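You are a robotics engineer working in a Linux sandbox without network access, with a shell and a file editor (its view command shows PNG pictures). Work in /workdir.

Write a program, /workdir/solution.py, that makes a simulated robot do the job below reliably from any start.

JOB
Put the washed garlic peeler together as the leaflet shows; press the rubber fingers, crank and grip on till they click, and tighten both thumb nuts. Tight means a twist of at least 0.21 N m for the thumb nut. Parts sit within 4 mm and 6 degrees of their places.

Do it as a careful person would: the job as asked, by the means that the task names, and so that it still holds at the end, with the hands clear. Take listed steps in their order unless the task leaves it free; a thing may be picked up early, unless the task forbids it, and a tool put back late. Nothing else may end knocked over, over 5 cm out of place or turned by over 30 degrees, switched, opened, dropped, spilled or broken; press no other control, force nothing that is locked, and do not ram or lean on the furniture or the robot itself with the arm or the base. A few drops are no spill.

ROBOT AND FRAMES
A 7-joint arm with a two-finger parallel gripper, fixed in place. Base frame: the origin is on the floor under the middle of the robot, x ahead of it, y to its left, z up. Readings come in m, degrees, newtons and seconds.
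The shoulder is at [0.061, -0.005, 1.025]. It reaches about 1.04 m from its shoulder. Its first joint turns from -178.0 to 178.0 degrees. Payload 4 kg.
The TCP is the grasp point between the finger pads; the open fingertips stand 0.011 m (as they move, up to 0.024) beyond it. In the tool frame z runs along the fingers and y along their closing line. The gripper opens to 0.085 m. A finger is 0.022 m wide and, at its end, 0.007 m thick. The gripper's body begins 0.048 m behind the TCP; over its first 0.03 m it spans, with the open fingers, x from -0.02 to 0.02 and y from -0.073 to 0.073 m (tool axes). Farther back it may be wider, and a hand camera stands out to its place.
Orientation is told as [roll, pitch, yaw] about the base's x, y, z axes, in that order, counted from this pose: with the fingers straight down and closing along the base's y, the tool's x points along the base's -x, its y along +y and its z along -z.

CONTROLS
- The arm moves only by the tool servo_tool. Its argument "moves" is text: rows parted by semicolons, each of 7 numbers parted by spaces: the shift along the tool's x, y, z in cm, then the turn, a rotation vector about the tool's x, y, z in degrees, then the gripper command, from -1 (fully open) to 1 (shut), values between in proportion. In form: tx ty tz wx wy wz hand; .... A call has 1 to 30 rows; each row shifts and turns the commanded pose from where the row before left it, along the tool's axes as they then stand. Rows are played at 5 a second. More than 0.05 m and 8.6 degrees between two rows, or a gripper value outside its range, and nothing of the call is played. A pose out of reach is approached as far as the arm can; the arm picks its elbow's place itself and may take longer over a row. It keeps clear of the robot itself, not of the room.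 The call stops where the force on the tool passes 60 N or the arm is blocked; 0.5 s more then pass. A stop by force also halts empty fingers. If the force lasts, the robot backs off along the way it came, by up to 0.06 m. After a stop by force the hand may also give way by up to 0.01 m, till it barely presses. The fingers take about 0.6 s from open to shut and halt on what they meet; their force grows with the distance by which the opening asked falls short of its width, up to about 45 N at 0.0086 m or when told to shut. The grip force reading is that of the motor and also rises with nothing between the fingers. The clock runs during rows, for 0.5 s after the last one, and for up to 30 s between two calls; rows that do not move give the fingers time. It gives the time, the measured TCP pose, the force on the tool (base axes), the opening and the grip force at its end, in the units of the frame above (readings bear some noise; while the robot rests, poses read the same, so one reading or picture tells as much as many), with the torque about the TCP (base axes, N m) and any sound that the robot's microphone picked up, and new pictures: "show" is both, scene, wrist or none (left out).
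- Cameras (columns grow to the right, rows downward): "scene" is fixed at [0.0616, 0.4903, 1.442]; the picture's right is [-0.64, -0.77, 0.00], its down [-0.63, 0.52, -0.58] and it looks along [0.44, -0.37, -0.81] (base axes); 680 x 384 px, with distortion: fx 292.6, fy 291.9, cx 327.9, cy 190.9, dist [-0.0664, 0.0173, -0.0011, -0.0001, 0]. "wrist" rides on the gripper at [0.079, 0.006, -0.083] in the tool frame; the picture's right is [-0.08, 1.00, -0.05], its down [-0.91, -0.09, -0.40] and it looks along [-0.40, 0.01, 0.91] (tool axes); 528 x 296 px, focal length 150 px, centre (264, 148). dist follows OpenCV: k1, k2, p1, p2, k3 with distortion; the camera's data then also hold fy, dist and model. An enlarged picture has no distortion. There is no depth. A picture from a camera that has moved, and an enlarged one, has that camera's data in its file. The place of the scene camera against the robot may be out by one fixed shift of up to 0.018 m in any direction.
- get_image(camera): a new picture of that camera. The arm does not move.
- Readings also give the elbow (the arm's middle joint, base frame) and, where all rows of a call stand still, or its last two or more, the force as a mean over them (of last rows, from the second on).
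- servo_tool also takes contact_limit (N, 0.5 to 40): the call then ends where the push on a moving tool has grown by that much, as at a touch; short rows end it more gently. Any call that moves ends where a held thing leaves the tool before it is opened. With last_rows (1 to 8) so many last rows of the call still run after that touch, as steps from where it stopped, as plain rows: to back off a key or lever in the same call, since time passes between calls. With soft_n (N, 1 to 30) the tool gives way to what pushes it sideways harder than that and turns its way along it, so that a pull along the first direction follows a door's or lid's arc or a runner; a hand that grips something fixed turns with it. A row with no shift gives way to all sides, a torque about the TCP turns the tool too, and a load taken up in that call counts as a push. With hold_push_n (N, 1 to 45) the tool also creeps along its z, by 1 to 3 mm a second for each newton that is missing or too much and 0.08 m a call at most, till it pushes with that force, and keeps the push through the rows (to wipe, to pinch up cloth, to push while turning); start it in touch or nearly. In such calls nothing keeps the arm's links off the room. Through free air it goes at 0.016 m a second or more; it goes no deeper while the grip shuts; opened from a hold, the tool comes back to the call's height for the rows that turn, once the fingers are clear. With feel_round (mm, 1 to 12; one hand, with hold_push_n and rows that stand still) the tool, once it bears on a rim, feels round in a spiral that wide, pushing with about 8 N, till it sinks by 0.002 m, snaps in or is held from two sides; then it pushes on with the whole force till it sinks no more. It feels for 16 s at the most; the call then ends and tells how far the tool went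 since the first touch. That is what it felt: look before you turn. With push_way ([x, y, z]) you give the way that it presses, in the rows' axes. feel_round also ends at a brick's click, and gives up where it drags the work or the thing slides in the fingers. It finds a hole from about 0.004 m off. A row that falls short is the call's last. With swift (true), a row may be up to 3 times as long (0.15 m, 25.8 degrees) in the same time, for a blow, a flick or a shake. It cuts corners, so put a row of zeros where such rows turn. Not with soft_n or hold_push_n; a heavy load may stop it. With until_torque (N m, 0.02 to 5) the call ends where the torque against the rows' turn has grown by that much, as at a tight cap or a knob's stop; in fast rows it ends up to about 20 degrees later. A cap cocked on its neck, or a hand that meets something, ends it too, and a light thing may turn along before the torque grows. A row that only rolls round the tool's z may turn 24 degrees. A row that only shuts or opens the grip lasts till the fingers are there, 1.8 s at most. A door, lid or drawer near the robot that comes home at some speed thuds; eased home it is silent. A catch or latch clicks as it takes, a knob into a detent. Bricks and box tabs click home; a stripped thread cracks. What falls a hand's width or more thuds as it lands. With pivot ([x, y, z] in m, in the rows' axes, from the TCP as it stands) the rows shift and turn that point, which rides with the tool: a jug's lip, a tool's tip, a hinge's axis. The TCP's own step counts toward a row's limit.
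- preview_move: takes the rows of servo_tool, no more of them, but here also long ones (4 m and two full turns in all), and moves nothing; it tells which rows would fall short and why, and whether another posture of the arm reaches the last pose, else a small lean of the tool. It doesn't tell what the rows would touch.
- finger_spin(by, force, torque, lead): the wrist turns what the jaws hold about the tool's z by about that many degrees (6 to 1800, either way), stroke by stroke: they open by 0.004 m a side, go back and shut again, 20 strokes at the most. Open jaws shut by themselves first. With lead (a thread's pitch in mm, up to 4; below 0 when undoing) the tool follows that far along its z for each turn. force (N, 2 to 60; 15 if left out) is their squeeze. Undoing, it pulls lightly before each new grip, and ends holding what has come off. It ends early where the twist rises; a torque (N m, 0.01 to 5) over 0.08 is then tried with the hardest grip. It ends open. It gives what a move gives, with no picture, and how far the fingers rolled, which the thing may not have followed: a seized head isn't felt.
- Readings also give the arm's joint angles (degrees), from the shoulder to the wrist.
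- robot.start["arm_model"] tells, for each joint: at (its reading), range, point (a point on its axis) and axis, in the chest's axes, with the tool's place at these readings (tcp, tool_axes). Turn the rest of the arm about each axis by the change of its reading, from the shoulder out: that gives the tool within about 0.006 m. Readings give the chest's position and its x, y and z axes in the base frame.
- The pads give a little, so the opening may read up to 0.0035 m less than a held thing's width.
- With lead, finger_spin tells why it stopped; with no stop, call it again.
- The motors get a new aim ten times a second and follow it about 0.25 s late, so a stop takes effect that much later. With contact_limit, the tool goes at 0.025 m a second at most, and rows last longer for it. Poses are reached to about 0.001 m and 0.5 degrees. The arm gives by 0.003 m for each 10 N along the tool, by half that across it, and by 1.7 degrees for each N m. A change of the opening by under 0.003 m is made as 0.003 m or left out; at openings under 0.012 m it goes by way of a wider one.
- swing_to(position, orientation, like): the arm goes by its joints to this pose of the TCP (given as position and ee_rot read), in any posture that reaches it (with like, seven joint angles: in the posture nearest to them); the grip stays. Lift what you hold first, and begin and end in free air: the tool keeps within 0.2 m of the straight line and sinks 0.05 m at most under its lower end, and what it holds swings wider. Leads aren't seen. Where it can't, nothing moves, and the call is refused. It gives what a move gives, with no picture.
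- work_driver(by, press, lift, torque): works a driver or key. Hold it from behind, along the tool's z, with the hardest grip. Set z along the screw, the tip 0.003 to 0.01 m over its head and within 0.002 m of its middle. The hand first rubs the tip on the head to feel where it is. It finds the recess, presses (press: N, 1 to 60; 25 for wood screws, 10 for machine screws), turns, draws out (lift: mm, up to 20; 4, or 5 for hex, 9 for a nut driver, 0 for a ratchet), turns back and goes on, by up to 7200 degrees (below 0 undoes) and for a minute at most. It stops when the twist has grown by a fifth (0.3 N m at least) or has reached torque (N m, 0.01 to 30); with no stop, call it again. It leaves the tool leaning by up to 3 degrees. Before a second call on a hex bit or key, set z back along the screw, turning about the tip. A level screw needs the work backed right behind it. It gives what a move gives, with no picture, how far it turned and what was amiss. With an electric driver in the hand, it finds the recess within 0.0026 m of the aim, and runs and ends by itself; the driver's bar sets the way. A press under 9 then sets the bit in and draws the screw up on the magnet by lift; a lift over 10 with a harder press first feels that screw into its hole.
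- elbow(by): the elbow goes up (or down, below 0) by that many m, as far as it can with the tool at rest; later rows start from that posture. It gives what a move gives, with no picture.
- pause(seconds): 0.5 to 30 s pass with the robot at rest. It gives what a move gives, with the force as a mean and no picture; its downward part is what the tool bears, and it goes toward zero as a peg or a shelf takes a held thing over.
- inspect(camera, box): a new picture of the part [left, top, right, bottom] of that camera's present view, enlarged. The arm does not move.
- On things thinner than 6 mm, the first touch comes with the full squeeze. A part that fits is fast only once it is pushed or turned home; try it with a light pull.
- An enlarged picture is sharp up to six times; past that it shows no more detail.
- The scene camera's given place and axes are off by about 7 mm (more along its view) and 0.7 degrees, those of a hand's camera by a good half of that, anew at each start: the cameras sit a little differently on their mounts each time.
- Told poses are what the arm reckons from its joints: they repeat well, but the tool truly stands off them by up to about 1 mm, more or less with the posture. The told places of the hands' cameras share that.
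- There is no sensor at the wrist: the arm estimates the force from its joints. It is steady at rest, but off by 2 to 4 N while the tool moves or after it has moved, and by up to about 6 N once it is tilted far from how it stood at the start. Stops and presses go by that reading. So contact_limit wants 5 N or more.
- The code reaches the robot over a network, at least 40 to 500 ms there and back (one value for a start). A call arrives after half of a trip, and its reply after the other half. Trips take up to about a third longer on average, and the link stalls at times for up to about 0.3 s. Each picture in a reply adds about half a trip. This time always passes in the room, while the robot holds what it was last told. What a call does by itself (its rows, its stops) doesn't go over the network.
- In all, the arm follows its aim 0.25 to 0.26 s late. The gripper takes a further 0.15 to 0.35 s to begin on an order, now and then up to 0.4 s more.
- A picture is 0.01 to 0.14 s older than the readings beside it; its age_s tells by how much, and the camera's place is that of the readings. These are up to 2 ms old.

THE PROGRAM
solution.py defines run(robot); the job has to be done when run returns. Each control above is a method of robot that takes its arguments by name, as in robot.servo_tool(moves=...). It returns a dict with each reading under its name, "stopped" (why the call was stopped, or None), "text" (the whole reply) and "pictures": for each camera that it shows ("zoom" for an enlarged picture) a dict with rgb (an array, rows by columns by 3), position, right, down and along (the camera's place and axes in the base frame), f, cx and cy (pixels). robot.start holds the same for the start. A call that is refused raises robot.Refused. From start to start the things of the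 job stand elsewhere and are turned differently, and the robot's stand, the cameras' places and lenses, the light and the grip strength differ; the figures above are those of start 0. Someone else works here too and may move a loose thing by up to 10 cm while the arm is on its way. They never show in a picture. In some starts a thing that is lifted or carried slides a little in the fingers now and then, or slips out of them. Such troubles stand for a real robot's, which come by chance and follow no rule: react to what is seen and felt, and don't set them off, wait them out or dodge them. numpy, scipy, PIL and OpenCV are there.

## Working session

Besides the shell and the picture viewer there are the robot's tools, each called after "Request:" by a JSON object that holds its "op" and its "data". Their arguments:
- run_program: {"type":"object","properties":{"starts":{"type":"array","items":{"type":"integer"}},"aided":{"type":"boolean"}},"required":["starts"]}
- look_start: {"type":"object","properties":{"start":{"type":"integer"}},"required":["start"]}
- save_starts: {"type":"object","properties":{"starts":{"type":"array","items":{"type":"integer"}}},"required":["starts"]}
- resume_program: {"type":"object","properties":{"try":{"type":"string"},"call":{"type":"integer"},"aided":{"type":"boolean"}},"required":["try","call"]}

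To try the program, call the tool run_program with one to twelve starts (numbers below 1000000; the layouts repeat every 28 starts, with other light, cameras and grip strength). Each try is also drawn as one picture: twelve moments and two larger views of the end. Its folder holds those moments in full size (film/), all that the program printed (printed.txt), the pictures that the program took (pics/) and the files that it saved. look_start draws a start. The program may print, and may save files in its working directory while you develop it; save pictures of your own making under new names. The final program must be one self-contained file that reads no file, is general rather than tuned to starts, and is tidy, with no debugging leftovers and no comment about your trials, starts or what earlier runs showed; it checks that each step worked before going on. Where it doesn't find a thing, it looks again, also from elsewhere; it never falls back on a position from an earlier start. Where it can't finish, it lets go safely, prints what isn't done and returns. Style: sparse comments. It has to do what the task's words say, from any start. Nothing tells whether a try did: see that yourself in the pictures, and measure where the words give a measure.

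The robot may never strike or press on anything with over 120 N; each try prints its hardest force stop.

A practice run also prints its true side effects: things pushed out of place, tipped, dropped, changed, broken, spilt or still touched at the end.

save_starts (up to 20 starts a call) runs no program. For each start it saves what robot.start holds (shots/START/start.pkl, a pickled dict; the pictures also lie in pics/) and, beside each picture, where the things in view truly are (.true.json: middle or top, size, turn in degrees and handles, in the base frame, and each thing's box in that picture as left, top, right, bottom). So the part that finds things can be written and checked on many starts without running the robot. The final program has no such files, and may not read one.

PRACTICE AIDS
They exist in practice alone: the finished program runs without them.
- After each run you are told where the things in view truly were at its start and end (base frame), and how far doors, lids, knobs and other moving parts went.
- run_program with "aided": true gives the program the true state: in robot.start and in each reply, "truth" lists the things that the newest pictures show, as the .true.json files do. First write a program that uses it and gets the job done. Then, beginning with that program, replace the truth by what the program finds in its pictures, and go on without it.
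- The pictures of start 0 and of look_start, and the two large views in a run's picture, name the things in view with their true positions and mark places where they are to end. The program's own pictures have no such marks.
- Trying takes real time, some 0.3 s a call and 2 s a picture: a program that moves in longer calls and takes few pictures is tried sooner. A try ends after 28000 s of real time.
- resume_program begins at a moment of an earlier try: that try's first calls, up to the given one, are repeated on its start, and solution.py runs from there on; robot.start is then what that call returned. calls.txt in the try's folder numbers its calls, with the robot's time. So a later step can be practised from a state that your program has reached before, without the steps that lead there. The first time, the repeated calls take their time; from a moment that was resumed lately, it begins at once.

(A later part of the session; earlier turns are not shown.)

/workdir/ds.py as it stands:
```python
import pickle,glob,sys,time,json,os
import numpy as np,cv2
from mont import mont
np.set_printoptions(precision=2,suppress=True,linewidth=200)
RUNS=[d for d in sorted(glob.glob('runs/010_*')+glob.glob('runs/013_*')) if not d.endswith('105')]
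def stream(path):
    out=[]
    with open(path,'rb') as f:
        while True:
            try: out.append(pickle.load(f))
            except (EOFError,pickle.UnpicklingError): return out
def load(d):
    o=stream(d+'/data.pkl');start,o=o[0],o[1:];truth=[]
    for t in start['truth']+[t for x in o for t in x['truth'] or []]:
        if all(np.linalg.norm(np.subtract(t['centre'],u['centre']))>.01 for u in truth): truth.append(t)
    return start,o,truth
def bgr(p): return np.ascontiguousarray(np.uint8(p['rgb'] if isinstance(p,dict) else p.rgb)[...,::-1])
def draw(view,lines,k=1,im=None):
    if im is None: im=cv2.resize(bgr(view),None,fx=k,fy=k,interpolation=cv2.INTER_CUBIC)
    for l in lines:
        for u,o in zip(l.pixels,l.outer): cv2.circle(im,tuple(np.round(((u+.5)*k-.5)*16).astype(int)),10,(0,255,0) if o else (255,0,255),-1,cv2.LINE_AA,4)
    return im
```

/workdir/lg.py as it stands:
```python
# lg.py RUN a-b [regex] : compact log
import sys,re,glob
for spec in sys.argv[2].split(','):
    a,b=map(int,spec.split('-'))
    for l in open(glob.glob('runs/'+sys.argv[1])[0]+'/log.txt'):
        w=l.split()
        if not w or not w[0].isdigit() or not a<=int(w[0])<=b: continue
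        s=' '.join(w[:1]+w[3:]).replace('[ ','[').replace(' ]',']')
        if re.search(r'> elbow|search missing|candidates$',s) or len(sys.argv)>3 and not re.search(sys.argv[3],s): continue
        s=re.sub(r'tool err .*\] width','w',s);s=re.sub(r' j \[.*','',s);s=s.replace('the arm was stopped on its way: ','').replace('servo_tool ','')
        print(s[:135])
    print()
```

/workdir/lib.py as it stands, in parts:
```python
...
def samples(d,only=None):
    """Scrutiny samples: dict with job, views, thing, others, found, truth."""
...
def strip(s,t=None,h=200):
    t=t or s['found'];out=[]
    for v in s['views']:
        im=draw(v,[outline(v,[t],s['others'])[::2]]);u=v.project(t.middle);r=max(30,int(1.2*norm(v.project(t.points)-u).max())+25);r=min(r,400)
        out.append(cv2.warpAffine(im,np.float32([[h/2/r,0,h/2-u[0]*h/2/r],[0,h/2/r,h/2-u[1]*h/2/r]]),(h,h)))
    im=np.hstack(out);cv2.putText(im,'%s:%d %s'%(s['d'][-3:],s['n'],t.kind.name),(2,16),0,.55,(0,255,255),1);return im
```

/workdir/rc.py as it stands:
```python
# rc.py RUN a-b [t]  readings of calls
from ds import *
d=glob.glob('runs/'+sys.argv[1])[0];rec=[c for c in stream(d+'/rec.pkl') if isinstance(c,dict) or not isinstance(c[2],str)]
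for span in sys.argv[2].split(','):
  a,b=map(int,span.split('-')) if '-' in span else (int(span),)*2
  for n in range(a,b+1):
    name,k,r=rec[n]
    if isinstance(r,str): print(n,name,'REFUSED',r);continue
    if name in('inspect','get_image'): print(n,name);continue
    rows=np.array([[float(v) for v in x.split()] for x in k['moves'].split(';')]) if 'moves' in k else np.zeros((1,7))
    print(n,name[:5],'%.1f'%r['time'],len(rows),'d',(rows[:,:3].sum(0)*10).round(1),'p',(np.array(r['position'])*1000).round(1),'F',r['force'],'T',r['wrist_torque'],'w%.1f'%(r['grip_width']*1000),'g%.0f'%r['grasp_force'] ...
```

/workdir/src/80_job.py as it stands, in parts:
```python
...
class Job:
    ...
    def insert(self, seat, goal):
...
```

Request:
{"op": "run_program", "data": {"starts": [211,212,213,214,215,216,217,218,219,220,221,222]}}

```text
start 211: the program ran to its end; ended at 1844 s after 857 calls; force stops 0; side effects: none; picture: runs/031_start211/film.png
truly, at the start (base frame, m): peeler base middle [0.426, 0.31, 0.796], turned -102.0 degrees; skin pan middle [0.355, 0.067, 0.75], turned -136.0 degrees; thrust collar middle [0.344, 0.504, 0.745], turned 0.0 degrees; rotor middle [0.316, 0.651, 0.792], turned -177.0 degrees; peeler drum middle [0.563, 0.071, 0.776], turned -160.0 degrees; peeler lid middle [0.485, 0.555, 0.751], turned 151.0 degrees; brass bush middle [0.241, 0.348, 0.747], turned 131.0 degrees; feed stopper middle [0.457, 0.076, 0.751], turned -102.0 degrees; rubber finger middle [0.601, 0.389, 0.747], turned -40.0 degrees; rubber finger middle [0.31, 0.305, 0.747], turned -164.0 degrees; rubber finger middle [0.57, 0.306, 0.747], turned 6.0 degrees; rubber finger middle [0.579, 0.441, 0.747], turned 74.0 degrees; rubber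 finger middle [0.343, 0.422, 0.747], turned 131.0 degrees; rubber finger middle [0.625, 0.671, 0.747], turned -86.0 degrees; thumb nut middle [0.25, 0.169, 0.746], turned -178.0 degrees; thumb nut middle [0.647, 0.459, 0.746], turned -58.0 degrees
truly, at the end (base frame, m): peeler base middle [0.426, 0.31, 0.796], turned -102.0 degrees; skin pan middle [0.426, 0.31, 0.764], turned 178.0 degrees; rotor middle [0.426, 0.31, 0.83], turned -179.0 degrees; peeler drum middle [0.426, 0.311, 0.794], turned -23.0 degrees; peeler lid middle [0.425, 0.31, 0.843], turned 78.0 degrees; brass bush middle [0.426, 0.311, 0.84], turned 10.0 degrees; feed stopper middle [0.464, 0.302, 0.855], turned 161.0 degrees; thumb nut middle [0.408, 0.228, 0.844], turned -112.0 degrees; thumb nut middle [0.444, 0.391, 0.844], turned 112.0 degrees; crank middle [0.433, 0.34, 0.881], turned 76.0 degrees; crank grip middle [0.44, 0.368, 0.894], turned 89.0 degrees
Trying again: the arm was stopped on its way: stopped in row 3: the held thing left the tool; the commanded pose is now the measured one
Trying again: the arm was stopped on its way: stopped in row 6: the held thing left the tool; the commanded pose is now the measured one
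Trying again: the arm was stopped on its way: stopped in row 15: the held thing left the tool; the commanded pose is now the measured one
Trying again: the finger isn't where it was seen
Trying again: the arm was stopped on its way: stopped in row 6: the held thing left the tool; the commanded pose is now the measured one
The peeler is together and both nuts are tight.

start 212: the program ran to its end; ended at 1427 s after 714 calls; force stops 0; side effects: none; picture: runs/031_start212/film.png
truly, at the start (base frame, m): peeler base middle [0.473, 0.257, 0.801], turned -60.0 degrees; skin pan middle [0.561, -0.011, 0.757], turned -38.0 degrees; thrust collar middle [0.342, 0.219, 0.752], turned -12.0 degrees; rotor middle [0.71, 0.256, 0.797], turned -9.0 degrees; peeler drum middle [0.233, 0.387, 0.782], turned -47.0 degrees; peeler lid middle [0.464, 0.543, 0.757], turned 24.0 degrees; brass bush middle [0.384, 0.389, 0.754], turned 48.0 degrees; feed stopper middle [0.823, 0.178, 0.757], turned 44.0 degrees; rubber finger middle [0.408, 0.096, 0.753], turned 5.0 degrees; rubber finger middle [0.596, 0.302, 0.753], turned -122.0 degrees; rubber finger middle [0.349, 0.488, 0.753], turned 158.0 degrees; rubber finger middle [0.571, 0.375, 0.753], turned 63.0 degrees; rubber finger middle [0.26, 0.626, 0.753], turned 96.0 degrees; rubber finger middle [0.204, 0.493, 0.753], turned -177.0 degrees; thumb nut middle [0.643, 0.39, 0.753], turned -61.0 degrees; thumb nut middle [0.312, 0.258, 0.753], turned -72.0 degrees
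truly, at the end (base frame, m): peeler base middle [0.473, 0.257, 0.801], turned -61.0 degrees; skin pan middle [0.473, 0.257, 0.77], turned 37.0 degrees; rotor middle [0.473, 0.257, 0.834], turned -2.0 degrees; peeler drum middle [0.472, 0.258, 0.799], turned 58.0 degrees; peeler lid middle [0.473, 0.257, 0.846], turned 119.0 degrees; brass bush middle [0.473, 0.258, 0.844], turned -75.0 degrees; feed stopper middle [0.507, 0.276, 0.858], turned 119.0 degrees; thumb nut middle [0.434, 0.327, 0.847], turned 70.0 degrees; thumb nut middle [0.513, 0.187, 0.847], turned 56.0 degrees; crank middle [0.459, 0.283, 0.883], turned 119.0 degrees; crank grip middle [0.445, 0.308, 0.895], turned -90.0 degrees
Trying again: the crank isn't where it was seen
The peeler is together and both nuts are tight.

start 213: the program ran to its end; ended at 1429 s after 715 calls; force stops 0; side effects: none; picture: runs/031_start213/film.png
truly, at the start (base frame, m): peeler base middle [0.442, -0.113, 0.793], turned -110.0 degrees; skin pan middle [0.681, 0.196, 0.748], turned 175.0 degrees; thrust collar middle [0.476, 0.126, 0.744], turned -104.0 degrees; rotor middle [0.361, 0.078, 0.789], turned -179.0 degrees; peeler drum middle [0.541, -0.337, 0.774], turned 51.0 degrees; peeler lid middle [0.355, -0.416, 0.749], turned -124.0 degrees; brass bush middle [0.609, 0.096, 0.746], turned 59.0 degrees; feed stopper middle [0.577, 0.331, 0.749], turned 107.0 degrees; rubber finger middle [0.56, -0.128, 0.745], turned -21.0 degrees; rubber finger middle [0.399, 0.325, 0.745], turned -33.0 degrees; rubber finger middle [0.286, -0.069, 0.745], turned 167.0 degrees; rubber finger middle [0.609, -0.156, 0.745], turned 78.0 degrees; rubber finger middle [0.3, -0.189, 0.745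], turned -3.0 degrees; rubber finger middle [0.298, -0.281, 0.745], turned 15.0 degrees; thumb nut middle [0.447, 0.289, 0.745], turned -52.0 degrees; thumb nut middle [0.642, -0.109, 0.745], turned -15.0 degrees
truly, at the end (base frame, m): peeler base middle [0.442, -0.113, 0.793], turned -110.0 degrees; skin pan middle [0.442, -0.112, 0.762], turned 100.0 degrees; rotor middle [0.442, -0.113, 0.826], turned -170.0 degrees; peeler drum middle [0.443, -0.112, 0.791], turned 156.0 degrees; peeler lid middle [0.443, -0.113, 0.839], turned -110.0 degrees; brass bush middle [0.442, -0.113, 0.836], turned 17.0 degrees; feed stopper middle [0.407, -0.099, 0.85], turned 92.0 degrees; thumb nut middle [0.415, -0.188, 0.84], turned 100.0 degrees; thumb nut middle [0.47, -0.037, 0.84], turned 148.0 degrees; crank middle [0.433, -0.141, 0.875], turned -109.0 degrees; crank grip middle [0.423, -0.168, 0.888], turned 179.0 degrees
The peeler is together and both nuts are tight.

start 214: the program ran to its end; ended at 1289 s after 710 calls; force stops 0; side effects: none; picture: runs/031_start214/film.png
truly, at the start (base frame, m): peeler base middle [0.613, -0.057, 0.801], turned -175.0 degrees; skin pan middle [0.556, 0.18, 0.754], turned -1.0 degrees; thrust collar middle [0.354, 0.016, 0.749], turned -99.0 degrees; rotor middle [0.323, 0.301, 0.796], turned -94.0 degrees; peeler drum middle [0.569, -0.247, 0.781], turned 84.0 degrees; peeler lid middle [0.35, -0.381, 0.755], turned 88.0 degrees; brass bush middle [0.683, 0.17, 0.752], turned 116.0 degrees; feed stopper middle [0.67, 0.124, 0.755], turned -27.0 degrees; rubber finger middle [0.442, 0.05, 0.751], turned -11.0 degrees; rubber finger middle [0.387, 0.042, 0.751], turned 15.0 degrees; rubber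 finger middle [0.592, -0.423, 0.751], turned -17.0 degrees; rubber finger middle [0.538, 0.373, 0.751], turned -15.0 degrees; rubber finger middle [0.431, 0.169, 0.751], turned -79.0 degrees; rubber finger middle [0.804, -0.458, 0.751], turned -72.0 degrees; thumb nut middle [0.455, -0.283, 0.75], turned 57.0 degrees; thumb nut middle [0.351, -0.197, 0.75], turned 128.0 degrees
truly, at the end (base frame, m): peeler base middle [0.613, -0.057, 0.801], turned -175.0 degrees; skin pan middle [0.614, -0.057, 0.768], turned -46.0 degrees; rotor middle [0.614, -0.057, 0.834], turned -94.0 degrees; peeler drum middle [0.615, -0.057, 0.798], turned 98.0 degrees; peeler lid middle [0.614, -0.057, 0.848], turned 5.0 degrees; brass bush middle [0.615, -0.057, 0.845], turned 142.0 degrees; feed stopper middle [0.618, -0.097, 0.86], turned 63.0 degrees; rubber finger middle [0.616, -0.019, 0.8], turned -11.0 degrees; rubber finger middle [0.582, -0.036, 0.801], turned -84.0 degrees; thumb nut middle [0.697, -0.049, 0.849], turned 22.0 degrees; thumb nut middle [0.53, -0.064, 0.849], turned 96.0 degrees; crank middle [0.644, -0.055, 0.886], turned 4.0 degrees; crank grip middle [0.673, -0.053, 0.899], turned -179.0 degrees
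Trying again: the arm was stopped on its way: stopped in row 1: the held thing left the tool; the commanded pose is now the measured one
The peeler is together and both nuts are tight.

start 215: the program ran to its end; ended at 1304 s after 626 calls; force stops 0; side effects: none; picture: runs/031_start215/film.png
truly, at the start (base frame, m): peeler base middle [0.492, -0.035, 0.791], turned -74.0 degrees; skin pan middle [0.482, -0.438, 0.747], turned -7.0 degrees; thrust collar middle [0.559, 0.407, 0.742], turned -93.0 degrees; rotor middle [0.45, -0.272, 0.787], turned 150.0 degrees; peeler drum middle [0.395, 0.218, 0.772], turned -30.0 degrees; peeler lid middle [0.559, 0.164, 0.748], turned 53.0 degrees; brass bush middle [0.701, 0.171, 0.744], turned 134.0 degrees; feed stopper middle [0.549, 0.305, 0.748], turned -27.0 degrees; rubber finger middle [0.312, 0.021, 0.744], turned 130.0 degrees; rubber finger middle [0.569, -0.202, 0.744], turned 118.0 degrees; rubber finger middle [0.621, 0.026, 0.744], turned 6.0 degrees; rubber finger middle [0.618, -0.11, 0.744], turned 44.0 degrees; rubber finger middle [0.654, 0.263, 0.744], turned 36.0 degrees; thumb nut middle [0.647, -0.225, 0.743], turned 160.0 degrees; thumb nut middle [0.66, -0.357, 0.743], turned 151.0 degrees; crank middle [0.737, -0.192, 0.746], turned -70.0 degrees
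truly, at the end (base frame, m): peeler base middle [0.493, -0.035, 0.791], turned -74.0 degrees; skin pan middle [0.493, -0.036, 0.76], turned -38.0 degrees; rotor middle [0.493, -0.035, 0.823], turned 148.0 degrees; peeler drum middle [0.493, -0.035, 0.789], turned -104.0 degrees; peeler lid middle [0.493, -0.035, 0.836], turned 106.0 degrees; feed stopper middle [0.53, -0.025, 0.847], turned -72.0 degrees; thumb nut middle [0.471, 0.042, 0.837], turned -22.0 degrees; thumb nut middle [0.514, -0.112, 0.837], turned -59.0 degrees; crank middle [0.486, -0.008, 0.873], turned 104.0 degrees; crank grip middle [0.479, 0.019, 0.885], turned -150.0 degrees
The peeler is together and both nuts are tight.

start 216: the program ran to its end; ended at 1449 s after 798 calls; force stops 0; side effects: none; picture: runs/031_start216/film.png
truly, at the start (base frame, m): peeler base middle [0.481, 0.287, 0.794], turned -97.0 degrees; skin pan middle [0.502, 0.522, 0.749], turned 80.0 degrees; thrust collar middle [0.376, 0.674, 0.745], turned 80.0 degrees; rotor middle [0.498, 0.697, 0.79], turned -19.0 degrees; peeler drum middle [0.587, 0.097, 0.775], turned 146.0 degrees; peeler lid middle [0.382, 0.02, 0.75], turned -91.0 degrees; brass bush middle [0.297, 0.399, 0.747], turned 15.0 degrees; feed stopper middle [0.292, 0.5, 0.75], turned 151.0 degrees; rubber finger middle [0.593, 0.372, 0.746], turned -101.0 degrees; rubber finger middle [0.351, 0.222, 0.746], turned 127.0 degrees; rubber finger middle [0.341, 0.449, 0.746], turned 37.0 degrees; rubber finger middle [0.731, -0.105, 0.746], turned -10.0 degrees; rubber finger middle [0.345, 0.368, 0.746], turned 53.0 degrees; thumb nut middle [0.73, 0.043, 0.746], turned 14.0 degrees; thumb nut middle [0.573,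 0.585, 0.746], turned -96.0 degrees; crank middle [0.569, -0.041, 0.748], turned 47.0 degrees
truly, at the end (base frame, m): peeler base middle [0.481, 0.287, 0.794], turned -97.0 degrees; skin pan middle [0.482, 0.287, 0.763], turned 124.0 degrees; rotor middle [0.481, 0.286, 0.827], turned -3.0 degrees; peeler drum middle [0.482, 0.287, 0.792], turned 56.0 degrees; peeler lid middle [0.481, 0.287, 0.84], turned -98.0 degrees; brass bush middle [0.482, 0.286, 0.837], turned 8.0 degrees; feed stopper middle [0.444, 0.292, 0.851], turned 136.0 degrees; thumb nut middle [0.47, 0.206, 0.841], turned -35.0 degrees; thumb nut middle [0.491, 0.367, 0.841], turned -90.0 degrees; crank middle [0.479, 0.257, 0.877], turned -95.0 degrees; crank grip middle [0.476, 0.229, 0.889], turned -119.0 degrees
Trying again: the arm was stopped on its way: stopped in row 11: the held thing left the tool; the commanded pose is now the measured one
The peeler is together and both nuts are tight.

start 217: the program ran to its end; ended at 1601 s after 851 calls; force stops 0; side effects: none; picture: runs/031_start217/film.png
truly, at the start (base frame, m): peeler base middle [0.553, 0.372, 0.798], turned -5.0 degrees; skin pan middle [0.368, 0.553, 0.751], turned 154.0 degrees; thrust collar middle [0.209, 0.506, 0.746], turned -41.0 degrees; rotor middle [0.912, 0.242, 0.793], turned 112.0 degrees; peeler drum middle [0.136, 0.431, 0.777], turned -104.0 degrees; peeler lid middle [0.598, 0.019, 0.752], turned -37.0 degrees; brass bush middle [0.266, 0.657, 0.748], turned -171.0 degrees; feed stopper middle [0.359, 0.396, 0.752], turned 47.0 degrees; rubber finger middle [0.723, 0.06, 0.748], turned 25.0 degrees; rubber finger middle [0.459, 0.172, 0.748], turned -4.0 degrees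; rubber finger middle [0.65, 0.172, 0.748], turned -8.0 degrees; rubber finger middle [0.421, 0.217, 0.748], turned 0.0 degrees; rubber finger middle [0.184, 0.553, 0.748], turned -78.0 degrees; rubber finger middle [0.272, 0.593, 0.748], turned 163.0 degrees; thumb nut middle [0.057, 0.544, 0.747], turned -127.0 degrees; thumb nut middle [0.339, 0.729, 0.747], turned 66.0 degrees
truly, at the end (base frame, m): peeler base middle [0.553, 0.372, 0.798], turned -5.0 degrees; skin pan middle [0.554, 0.372, 0.765], turned -176.0 degrees; rotor middle [0.554, 0.372, 0.831], turned 115.0 degrees; peeler drum middle [0.554, 0.372, 0.795], turned -179.0 degrees; peeler lid middle [0.553, 0.372, 0.845], turned 175.0 degrees; brass bush middle [0.554, 0.373, 0.841], turned -80.0 degrees; feed stopper middle [0.557, 0.412, 0.857], turned 47.0 degrees; thumb nut middle [0.637, 0.364, 0.846], turned -2.0 degrees; thumb nut middle [0.47, 0.379, 0.846], turned -71.0 degrees; crank middle [0.524, 0.375, 0.883], turned 175.0 degrees; crank grip middle [0.495, 0.378, 0.897], turned -73.0 degrees
Trying again: the arm was stopped on its way: stopped in row 5: the held thing left the tool; the commanded pose is now the measured one
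Trying again: the finger isn't where it was seen
Trying again: the arm was stopped on its way: stopped in row 5: the held thing left the tool; the commanded pose is now the measured one
The peeler is together and both nuts are tight.

start 218: the program ran to its end; ended at 1808 s after 944 calls; force stops 0; side effects: none; picture: runs/031_start218/film.png
truly, at the start (base frame, m): peeler base middle [0.468, 0.302, 0.795], turned -32.0 degrees; skin pan middle [0.353, 0.595, 0.751], turned -58.0 degrees; thrust collar middle [0.841, 0.232, 0.746], turned 82.0 degrees; rotor middle [0.833, 0.347, 0.791], turned 143.0 degrees; peeler drum middle [0.138, 0.525, 0.776], turned 49.0 degrees; peeler lid middle [0.559, 0.097, 0.752], turned -91.0 degrees; brass bush middle [0.633, 0.435, 0.749], turned 25.0 degrees; feed stopper middle [0.184, 0.42, 0.752], turned -26.0 degrees; rubber finger middle [0.666, 0.24, 0.748], turned -45.0 degrees; rubber finger middle [0.435, 0.157, 0.748], turned 100.0 degrees; rubber finger middle [0.229, 0.633, 0.748], turned 112.0 degrees; rubber finger middle [0.275, 0.416, 0.748], turned 40.0 degrees; rubber finger middle [0.231, 0.351, 0.748], turned -179.0 degrees; rubber finger middle [0.283, 0.498, 0.748], turned 127.0 degrees; thumb nut middle [0.604, 0.509, 0.747], turned -20.0 degrees; thumb nut middle [0.546, 0.452, 0.747], turned 51.0 degrees
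truly, at the end (base frame, m): peeler base middle [0.468, 0.302, 0.795], turned -32.0 degrees; skin pan middle [0.468, 0.303, 0.764], turned -57.0 degrees; rotor middle [0.469, 0.302, 0.827], turned 147.0 degrees; peeler drum middle [0.469, 0.303, 0.793], turned 35.0 degrees; peeler lid middle [0.468, 0.302, 0.84], turned -32.0 degrees; brass bush middle [0.469, 0.302, 0.837], turned -6.0 degrees; feed stopper middle [0.449, 0.27, 0.851], turned 64.0 degrees; thumb nut middle [0.535, 0.26, 0.841], turned 67.0 degrees; thumb nut middle [0.4, 0.344, 0.841], turned -58.0 degrees; crank middle [0.493, 0.286, 0.876], turned -33.0 degrees; crank grip middle [0.517, 0.271, 0.888], turned -66.0 degrees
Trying again: the finger isn't where it was seen
Trying again: the nut isn't seen in its place
Trying again: the nut doesn't go on
Trying again: the nut doesn't go on
Trying again: the nut doesn't go on
Trying again: the nut doesn't go on
The peeler is together and both nuts are tight.

start 219: the program ran to its end; ended at 1374 s after 752 calls; force stops 0; side effects: none; picture: runs/031_start219/film.png
truly, at the start (base frame, m): peeler base middle [0.512, -0.047, 0.797], turned -84.0 degrees; skin pan middle [0.401, -0.391, 0.754], turned -135.0 degrees; thrust collar middle [0.359, -0.014, 0.749], turned 125.0 degrees; rotor middle [0.571, -0.28, 0.793], turned -39.0 degrees; peeler drum middle [0.359, 0.344, 0.778], turned 97.0 degrees; peeler lid middle [0.501, 0.175, 0.754], turned 159.0 degrees; brass bush middle [0.295, -0.055, 0.751], turned -47.0 degrees; feed stopper middle [0.606, -0.394, 0.754], turned 13.0 degrees; rubber finger middle [0.375, -0.118, 0.75], turned 60.0 degrees; rubber finger middle [0.386, 0.183, 0.75], turned -113.0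 degrees; rubber finger middle [0.469, -0.195, 0.75], turned -154.0 degrees; rubber finger middle [0.535, 0.422, 0.75], turned 177.0 degrees; rubber finger middle [0.28, 0.093, 0.75], turned 163.0 degrees; rubber finger middle [0.647, 0.058, 0.75], turned 29.0 degrees; thumb nut middle [0.614, 0.348, 0.75], turned -171.0 degrees; thumb nut middle [0.63, 0.231, 0.75], turned -167.0 degrees
truly, at the end (base frame, m): peeler base middle [0.512, -0.047, 0.797], turned -84.0 degrees; skin pan middle [0.512, -0.047, 0.767], turned 30.0 degrees; rotor middle [0.512, -0.046, 0.828], turned -50.0 degrees; peeler drum middle [0.512, -0.048, 0.795], turned 6.0 degrees; peeler lid middle [0.512, -0.047, 0.841], turned 96.0 degrees; brass bush middle [0.512, -0.046, 0.838], turned -64.0 degrees; feed stopper middle [0.55, -0.042, 0.852], turned -2.0 degrees; rubber finger middle [0.489, -0.02, 0.796], turned 61.0 degrees; thumb nut middle [0.521, -0.124, 0.842], turned -13.0 degrees; thumb nut middle [0.503, 0.031, 0.842], turned 60.0 degrees; crank middle [0.51, -0.018, 0.876], turned 94.0 degrees; crank grip middle [0.508, 0.009, 0.888], turned 84.0 degrees
Trying again: the arm was stopped on its way: out of reach
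Trying again: the arm was stopped on its way: stopped in row 1: the held thing left the tool; the commanded pose is now the measured one
Trying again: the arm was stopped on its way: stopped in row 4: the held thing left the tool; the commanded pose is now the measured one
The peeler is together and both nuts are tight.

start 220: the program ran to its end; ended at 1791 s after 809 calls; force stops 0; side effects: none; picture: runs/031_start220/film.png
truly, at the start (base frame, m): peeler base middle [0.426, -0.168, 0.797], turned -81.0 degrees; skin pan middle [0.275, -0.434, 0.753], turned -92.0 degrees; thrust collar middle [0.528, 0.011, 0.748], turned -66.0 degrees; rotor middle [0.354, 0.139, 0.793], turned 8.0 degrees; peeler drum middle [0.466, -0.381, 0.778], turned -87.0 degrees; peeler lid middle [0.576, 0.085, 0.754], turned -59.0 degrees; brass bush middle [0.558, -0.112, 0.751], turned 9.0 degrees; feed stopper middle [0.406, -0.519, 0.754], turned 54.0 degrees; rubber finger middle [0.558, 0.195, 0.75], turned -171.0 degrees; rubber finger middle [0.538, -0.279, 0.75], turned 173.0 degrees; rubber finger middle [0.315, -0.092, 0.75], turned 94.0 degrees; rubber finger middle [0.463, 0.133, 0.75], turned -50.0 degrees; rubber finger middle [0.608, -0.091, 0.75], turned -89.0 degrees; rubber finger middle [0.318, 0.017, 0.75], turned 18.0 degrees; thumb nut middle [0.414, 0.234, 0.749], turned -175.0 degrees; thumb nut middle [0.368, 0.027, 0.749], turned -127.0 degrees
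truly, at the end (base frame, m): peeler base middle [0.426, -0.168, 0.797], turned -81.0 degrees; skin pan middle [0.426, -0.168, 0.766], turned -136.0 degrees; rotor middle [0.426, -0.17, 0.829], turned 170.0 degrees; peeler drum middle [0.427, -0.168, 0.795], turned -58.0 degrees; peeler lid middle [0.426, -0.169, 0.841], turned -81.0 degrees; brass bush middle [0.426, -0.17, 0.839], turned 25.0 degrees; feed stopper middle [0.389, -0.175, 0.853], turned 72.0 degrees; thumb nut middle [0.438, -0.246, 0.842], turned -115.0 degrees; thumb nut middle [0.414, -0.09, 0.842], turned -115.0 degrees; crank middle [0.431, -0.198, 0.877], turned -79.0 degrees; crank grip middle [0.436, -0.226, 0.889], turned 152.0 degrees
Trying again: the arm was stopped on its way: stopped in row 8: the held thing left the tool; the commanded pose is now the measured one
Trying again: the arm was stopped on its way: stopped in row 8: the held thing left the tool; the commanded pose is now the measured one
The peeler is together and both nuts are tight.

start 221: the program ran to its end; ended at 1548 s after 723 calls; force stops 0; side effects: none; picture: runs/031_start221/film.png
truly, at the start (base frame, m): peeler base middle [0.499, -0.079, 0.798], turned -106.0 degrees; skin pan middle [0.582, 0.163, 0.754], turned -7.0 degrees; thrust collar middle [0.419, 0.277, 0.75], turned 156.0 degrees; rotor middle [0.379, 0.186, 0.794], turned 97.0 degrees; peeler drum middle [0.521, -0.287, 0.779], turned -121.0 degrees; peeler lid middle [0.434, -0.431, 0.755], turned 4.0 degrees; brass bush middle [0.369, -0.181, 0.752], turned 129.0 degrees; feed stopper middle [0.684, -0.272, 0.755], turned -88.0 degrees; rubber finger middle [0.361, -0.098, 0.751], turned -111.0 degrees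; rubber finger middle [0.662, -0.147, 0.751], turned 172.0 degrees; rubber finger middle [0.346, -0.033, 0.751], turned 174.0 degrees; rubber finger middle [0.55, 0.28, 0.751], turned -156.0 degrees; rubber finger middle [0.406, 0.415, 0.751], turned -117.0 degrees; rubber finger middle [0.629, 0.0, 0.751], turned 95.0 degrees; thumb nut middle [0.414, 0.038, 0.751], turned -43.0 degrees; thumb nut middle [0.322, 0.032, 0.751], turned 160.0 degrees
truly, at the end (base frame, m): peeler base middle [0.5, -0.079, 0.798], turned -106.0 degrees; skin pan middle [0.5, -0.079, 0.768], turned -113.0 degrees; rotor middle [0.5, -0.079, 0.83], turned 101.0 degrees; peeler drum middle [0.501, -0.079, 0.796], turned 164.0 degrees; peeler lid middle [0.5, -0.079, 0.843], turned 74.0 degrees; brass bush middle [0.5, -0.078, 0.84], turned 71.0 degrees; feed stopper middle [0.537, -0.089, 0.854], turned -58.0 degrees; thumb nut middle [0.521, -0.003, 0.844], turned -103.0 degrees; thumb nut middle [0.478, -0.155, 0.843], turned 177.0 degrees; crank middle [0.508, -0.051, 0.879], turned 73.0 degrees; crank grip middle [0.516, -0.025, 0.891], turned 165.0 degrees
The peeler is together and both nuts are tight.

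start 222: the program ran to its end; ended at 378 s after 201 calls; force stops 0; side effects: none; picture: runs/031_start222/film.png
truly, at the start (base frame, m): peeler base middle [0.581, 0.35, 0.795], turned -164.0 degrees; skin pan middle [0.539, 0.644, 0.749], turned -131.0 degrees; thrust collar middle [0.347, 0.359, 0.744], turned -173.0 degrees; rotor middle [0.322, 0.605, 0.791], turned -36.0 degrees; peeler drum middle [0.628, 0.146, 0.775], turned 118.0 degrees; peeler lid middle [0.397, 0.082, 0.75], turned -163.0 degrees; brass bush middle [0.436, 0.629, 0.746], turned -93.0 degrees; feed stopper middle [0.618, 0.544, 0.75], turned -7.0 degrees; rubber finger middle [0.408, 0.374, 0.746], turned 156.0 degrees; rubber finger middle [0.417, 0.451, 0.746], turned 65.0 degrees; rubber finger middle [0.395, 0.726, 0.746], turned -122.0 degrees; rubber finger middle [0.335, 0.406, 0.746], turned 41.0 degrees; rubber finger middle [0.273, 0.422, 0.746], turned 63.0 degrees; rubber finger middle [0.409, 0.578, 0.746], turned -95.0 degrees; thumb nut middle [0.622, -0.064, 0.745], turned -26.0 degrees; thumb nut middle [0.452, 0.521, 0.745], turned 95.0 degrees
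truly, at the end (base frame, m): peeler base middle [0.581, 0.35, 0.795], turned -164.0 degrees; skin pan middle [0.718, 0.457, 0.768], turned 24.0 degrees; thrust collar middle [0.347, 0.359, 0.744], turned -173.0 degrees; rotor middle [0.322, 0.605, 0.791], turned -36.0 degrees; peeler drum middle [0.628, 0.146, 0.775], turned 118.0 degrees; peeler lid middle [0.397, 0.082, 0.75], turned -163.0 degrees; brass bush middle [0.436, 0.629, 0.746], turned -93.0 degrees; feed stopper middle [0.618, 0.544, 0.75], turned -7.0 degrees; rubber finger middle [0.408, 0.374, 0.746], turned 156.0 degrees; rubber finger middle [0.417, 0.451, 0.746], turned 65.0 degrees; rubber finger middle [0.335, 0.406, 0.746], turned 41.0 degrees; rubber finger middle [0.273, 0.422, 0.746], turned 63.0 degrees; rubber finger middle [0.409, 0.578, 0.746], turned -95.0 degrees; thumb nut middle [0.622, -0.064, 0.745], turned -26.0 degrees; thumb nut middle [0.452, 0.521, 0.745], turned 95.0 degrees; crank middle [0.387, 0.294, 0.748], turned -38.0 degrees
Trying again: the arm was stopped on its way: stopped in row 14: the held thing left the tool; the commanded pose is now the measured one
Trying again: the jaws don't get down round the pan
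Trying again: the jaws don't get down round the pan
Trying again: the jaws don't get down round the pan
Trying again: the jaws don't get down round the pan
Trying again: the jaws don't get down round the pan
Trying again: the jaws don't get down round the pan
Trying again: the jaws don't get down round the pan
Stopped: the jaws don't get down round the pan. Not done: pan, collar, rotor, finger, finger, finger, finger, finger, finger, drum, lid, bush, stopper, nut, nut, crank, grip
```

```bash
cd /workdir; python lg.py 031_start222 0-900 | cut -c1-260
```

```text
34 calibrate E [-1.6 6.3 0.] [-0.1 0.2 0.2] base [580.6 350.5 737.3] 16.0 scale 0.9901 q 0.98
34 take_stock stopper[617 546 749] tilt0 s0.96, lid[397 82 749] tilt0 s0.93, finger[272 423 745] tilt90 s0.89, nut[451 522 744] tilt0 s
36 grasp cost 1.7 att [-12. -27. 0. -24.] w18 r0.79
38 examine pan[539 644 748] tilt0 s0.87
42 check_hold pan change [-0.7 -0. 0.6] [0. 0.3 0.] score 0.88 w 17.2
43 fetch pan w 17.2/17.8
44 > {} z958.4 F [0.7, -1.1, 0.4] w0.0 stopped in row 14: the held thing left the tool
44 TROUBLE stopped in row 14: the held thing left the tool; the commanded pose is now the measured one
49 candidates pan[650 111 748] tilt0 s0.28, pan[314 600 748] tilt0 s0.21
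55 scrutinise False pan[632 136 787] tilt34 s0.27
67 candidates pan[720 462 748] tilt0 s0.46, pan[397 91 748] tilt0 s0.31, pan[633 149 748] tilt0 s0.26
67 candidates pan[398 95 754] tilt0 s0.23
73 scrutinise True pan[713 455 782] tilt33 s0.67
75 grasp cost 0.1 att [-19. -27. 0. 10.] w18 r0.79
77 examine pan[713 455 782] tilt33 s0.68 WEAK
83 scrutinise True pan[713 455 782] tilt33 s0.68
83 grasp cost 0.1 att [-19. -27. 0. 10.] w18 r0.79
86 examine pan[713 455 782] tilt33 s0.67
88 > {'contact_limit': 8} z815.1 F [1.9, -0.6, 2.2] w32.0 stopped in row 14: touch
89 > {'contact_limit': 8} z810.1 F [2.2, -1.6, 1.8] w32.0 stopped in row 7: touch
90 TROUBLE the jaws don't get down round the pan
99 scrutinise True pan[719 454 769] tilt19 s0.71
99 grasp cost 1.1 att [-23. -25. 0. -51.] w18 r0.79
102 examine pan[719 453 769] tilt19 s0.61
104 > {'contact_limit': 8} z804.1 F [0.5, -1.5, 2.1] w32.0 stopped in row 10: touch
105 > {'contact_limit': 8} z804.1 F [1.1, -2.3, 2.8] w32.0 stopped in row 5: touch
105 TROUBLE the jaws don't get down round the pan
114 scrutinise True pan[719 454 769] tilt19 s0.71
114 grasp cost 1.9 att [-25. -21. 0. 114.] w18 r0.79
117 examine pan[720 454 768] tilt19 s0.66
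119 > {'contact_limit': 8} z804.3 F [0.8, -0.8, 2.0] w32.0 stopped in row 10: touch
120 > {'contact_limit': 8} z804.2 F [0.1, -0.9, 3.5] w32.0 stopped in row 5: touch
120 TROUBLE the jaws don't get down round the pan
129 scrutinise True pan[719 455 768] tilt19 s0.71
129 grasp cost 2.0 att [-39. -27. 0. -68.] w18 r0.79
133 examine pan[719 454 768] tilt19 s0.60
135 > {'contact_limit': 8} z802.3 F [0.7, -1.2, 2.7] w32.0 stopped in row 10: touch
136 > {'contact_limit': 8} z802.3 F [0.8, -0.3, 2.2] w32.0 stopped in row 5: touch
136 TROUBLE the jaws don't get down round the pan
146 scrutinise True pan[719 455 768] tilt18 s0.71
146 grasp cost 2.2 att [-27. -39. 0. -35.] w18 r0.79
149 examine pan[719 455 768] tilt18 s0.60
151 > {'contact_limit': 8} z802.4 F [1.2, -1.3, 1.2] w32.0 stopped in row 10: touch
152 > {'contact_limit': 8} z802.3 F [3.2, -0.5, 1.3] w32.0 stopped in row 5: touch
152 TROUBLE the jaws don't get down round the pan
162 scrutinise True pan[719 456 768] tilt18 s0.71
162 grasp cost 2.2 att [-10. -15. 0. -5.] w18 r0.80
165 examine pan[719 456 768] tilt18 s0.61
167 > {'contact_limit': 8} z803.0 F [1.6, -0.8, 1.6] w32.0 stopped in row 10: touch
168 > {'contact_limit': 8} z802.9 F [0.9, -1.5, 2.0] w32.0 stopped in row 5: touch
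168 TROUBLE the jaws don't get down round the pan
177 scrutinise True pan[718 456 768] tilt18 s0.70
177 grasp cost 2.4 att [-10. -15. 0. 130.] w18 r0.80
181 examine pan[719 456 768] tilt18 s0.59
183 > {'contact_limit': 8} z802.7 F [0.6, -1.5, 1.7] w32.0 stopped in row 9: touch
184 > {'contact_limit': 8} z802.5 F [0.5, -1.3, 2.8] w32.0 stopped in row 5: touch
184 TROUBLE the jaws don't get down round the pan
193 scrutinise True pan[718 457 768] tilt17 s0.70
193 grasp cost 2.6 att [-10. -14. 0. -35.] w18 r0.80
196 examine pan[718 457 767] tilt17 s0.60
198 > {'contact_limit': 8} z802.6 F [1.0, -1.0, 0.9] w32.0 stopped in row 9: touch
199 > {'contact_limit': 8} z802.6 F [1.2, -0.2, 1.7] w32.0 stopped in row 5: touch
199 TROUBLE the jaws don't get down round the pan
200 TROUBLE the jaws don't get down round the pan
201 END
```

View /workdir/runs/031_start222/film.png

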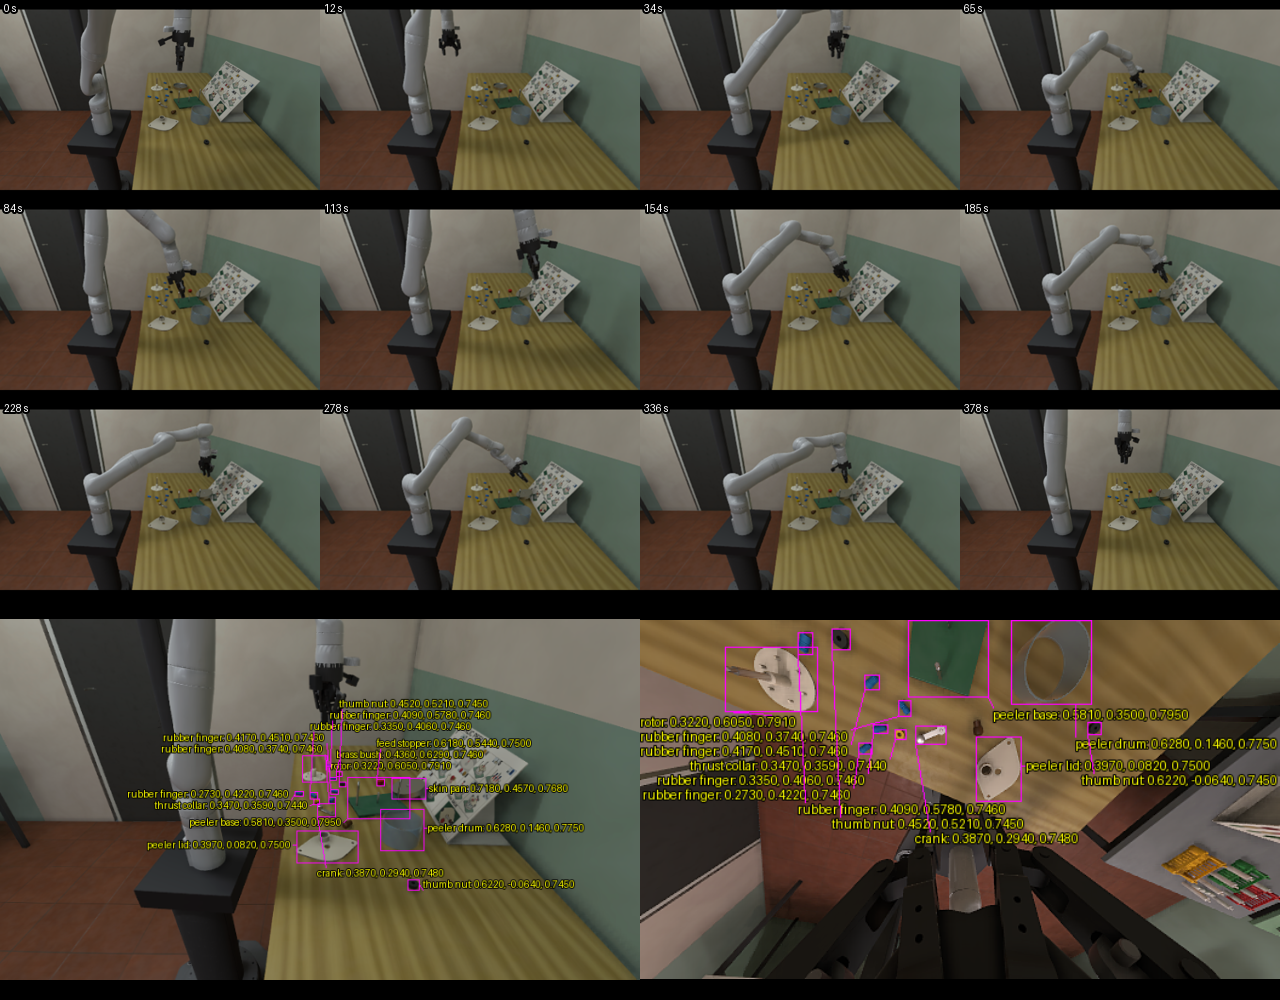

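```bash
cd /workdir && export OMP_NUM_THREADS=1 && cat > /tmp/s.py <<'EOF'
import sys; sys.path.insert(0,'/workdir')
from lib import *
rows=[]
for s in samples('runs/031_start222',[73,99]):
    rows.append(strip(s,h=400))
    rows.append(np.hstack([cv2.resize(np.uint8(v.rgb)[...,::-1],(400,400)) for v in s['views']]))
cv2.imwrite('v/m.png',np.vstack(rows[:2]+rows[3:]))
EOF
python /tmp/s.py; python rc.py 031_start222 42-45 | cut -c1-400
```

```text
42 inspect
43 servo 68.2 2 d [ 10.   -0.  -17.3] p [531.1 640.7 787.3] F [1.5, -0.9, -0.8] T [0.0, 0.3, -0.03] w17.2 g36  
44 servo 71.5 17 d [-166.4  287.7 -241.8] p [653.5 338.9 958.4] F [0.7, -1.1, 0.4] T [0.05, 0.17, -0.09] w0.0 g29  stopped in row 14: the held thing left the tool; t
45 servo 72.8 3 d [ 18.5  -2.1 -46.4] p [ 653.1  339.1 1008.7] F [0.2, -1.1, 0.3] T [0.03, 0.08, 0.09] w0.0 g28  
```

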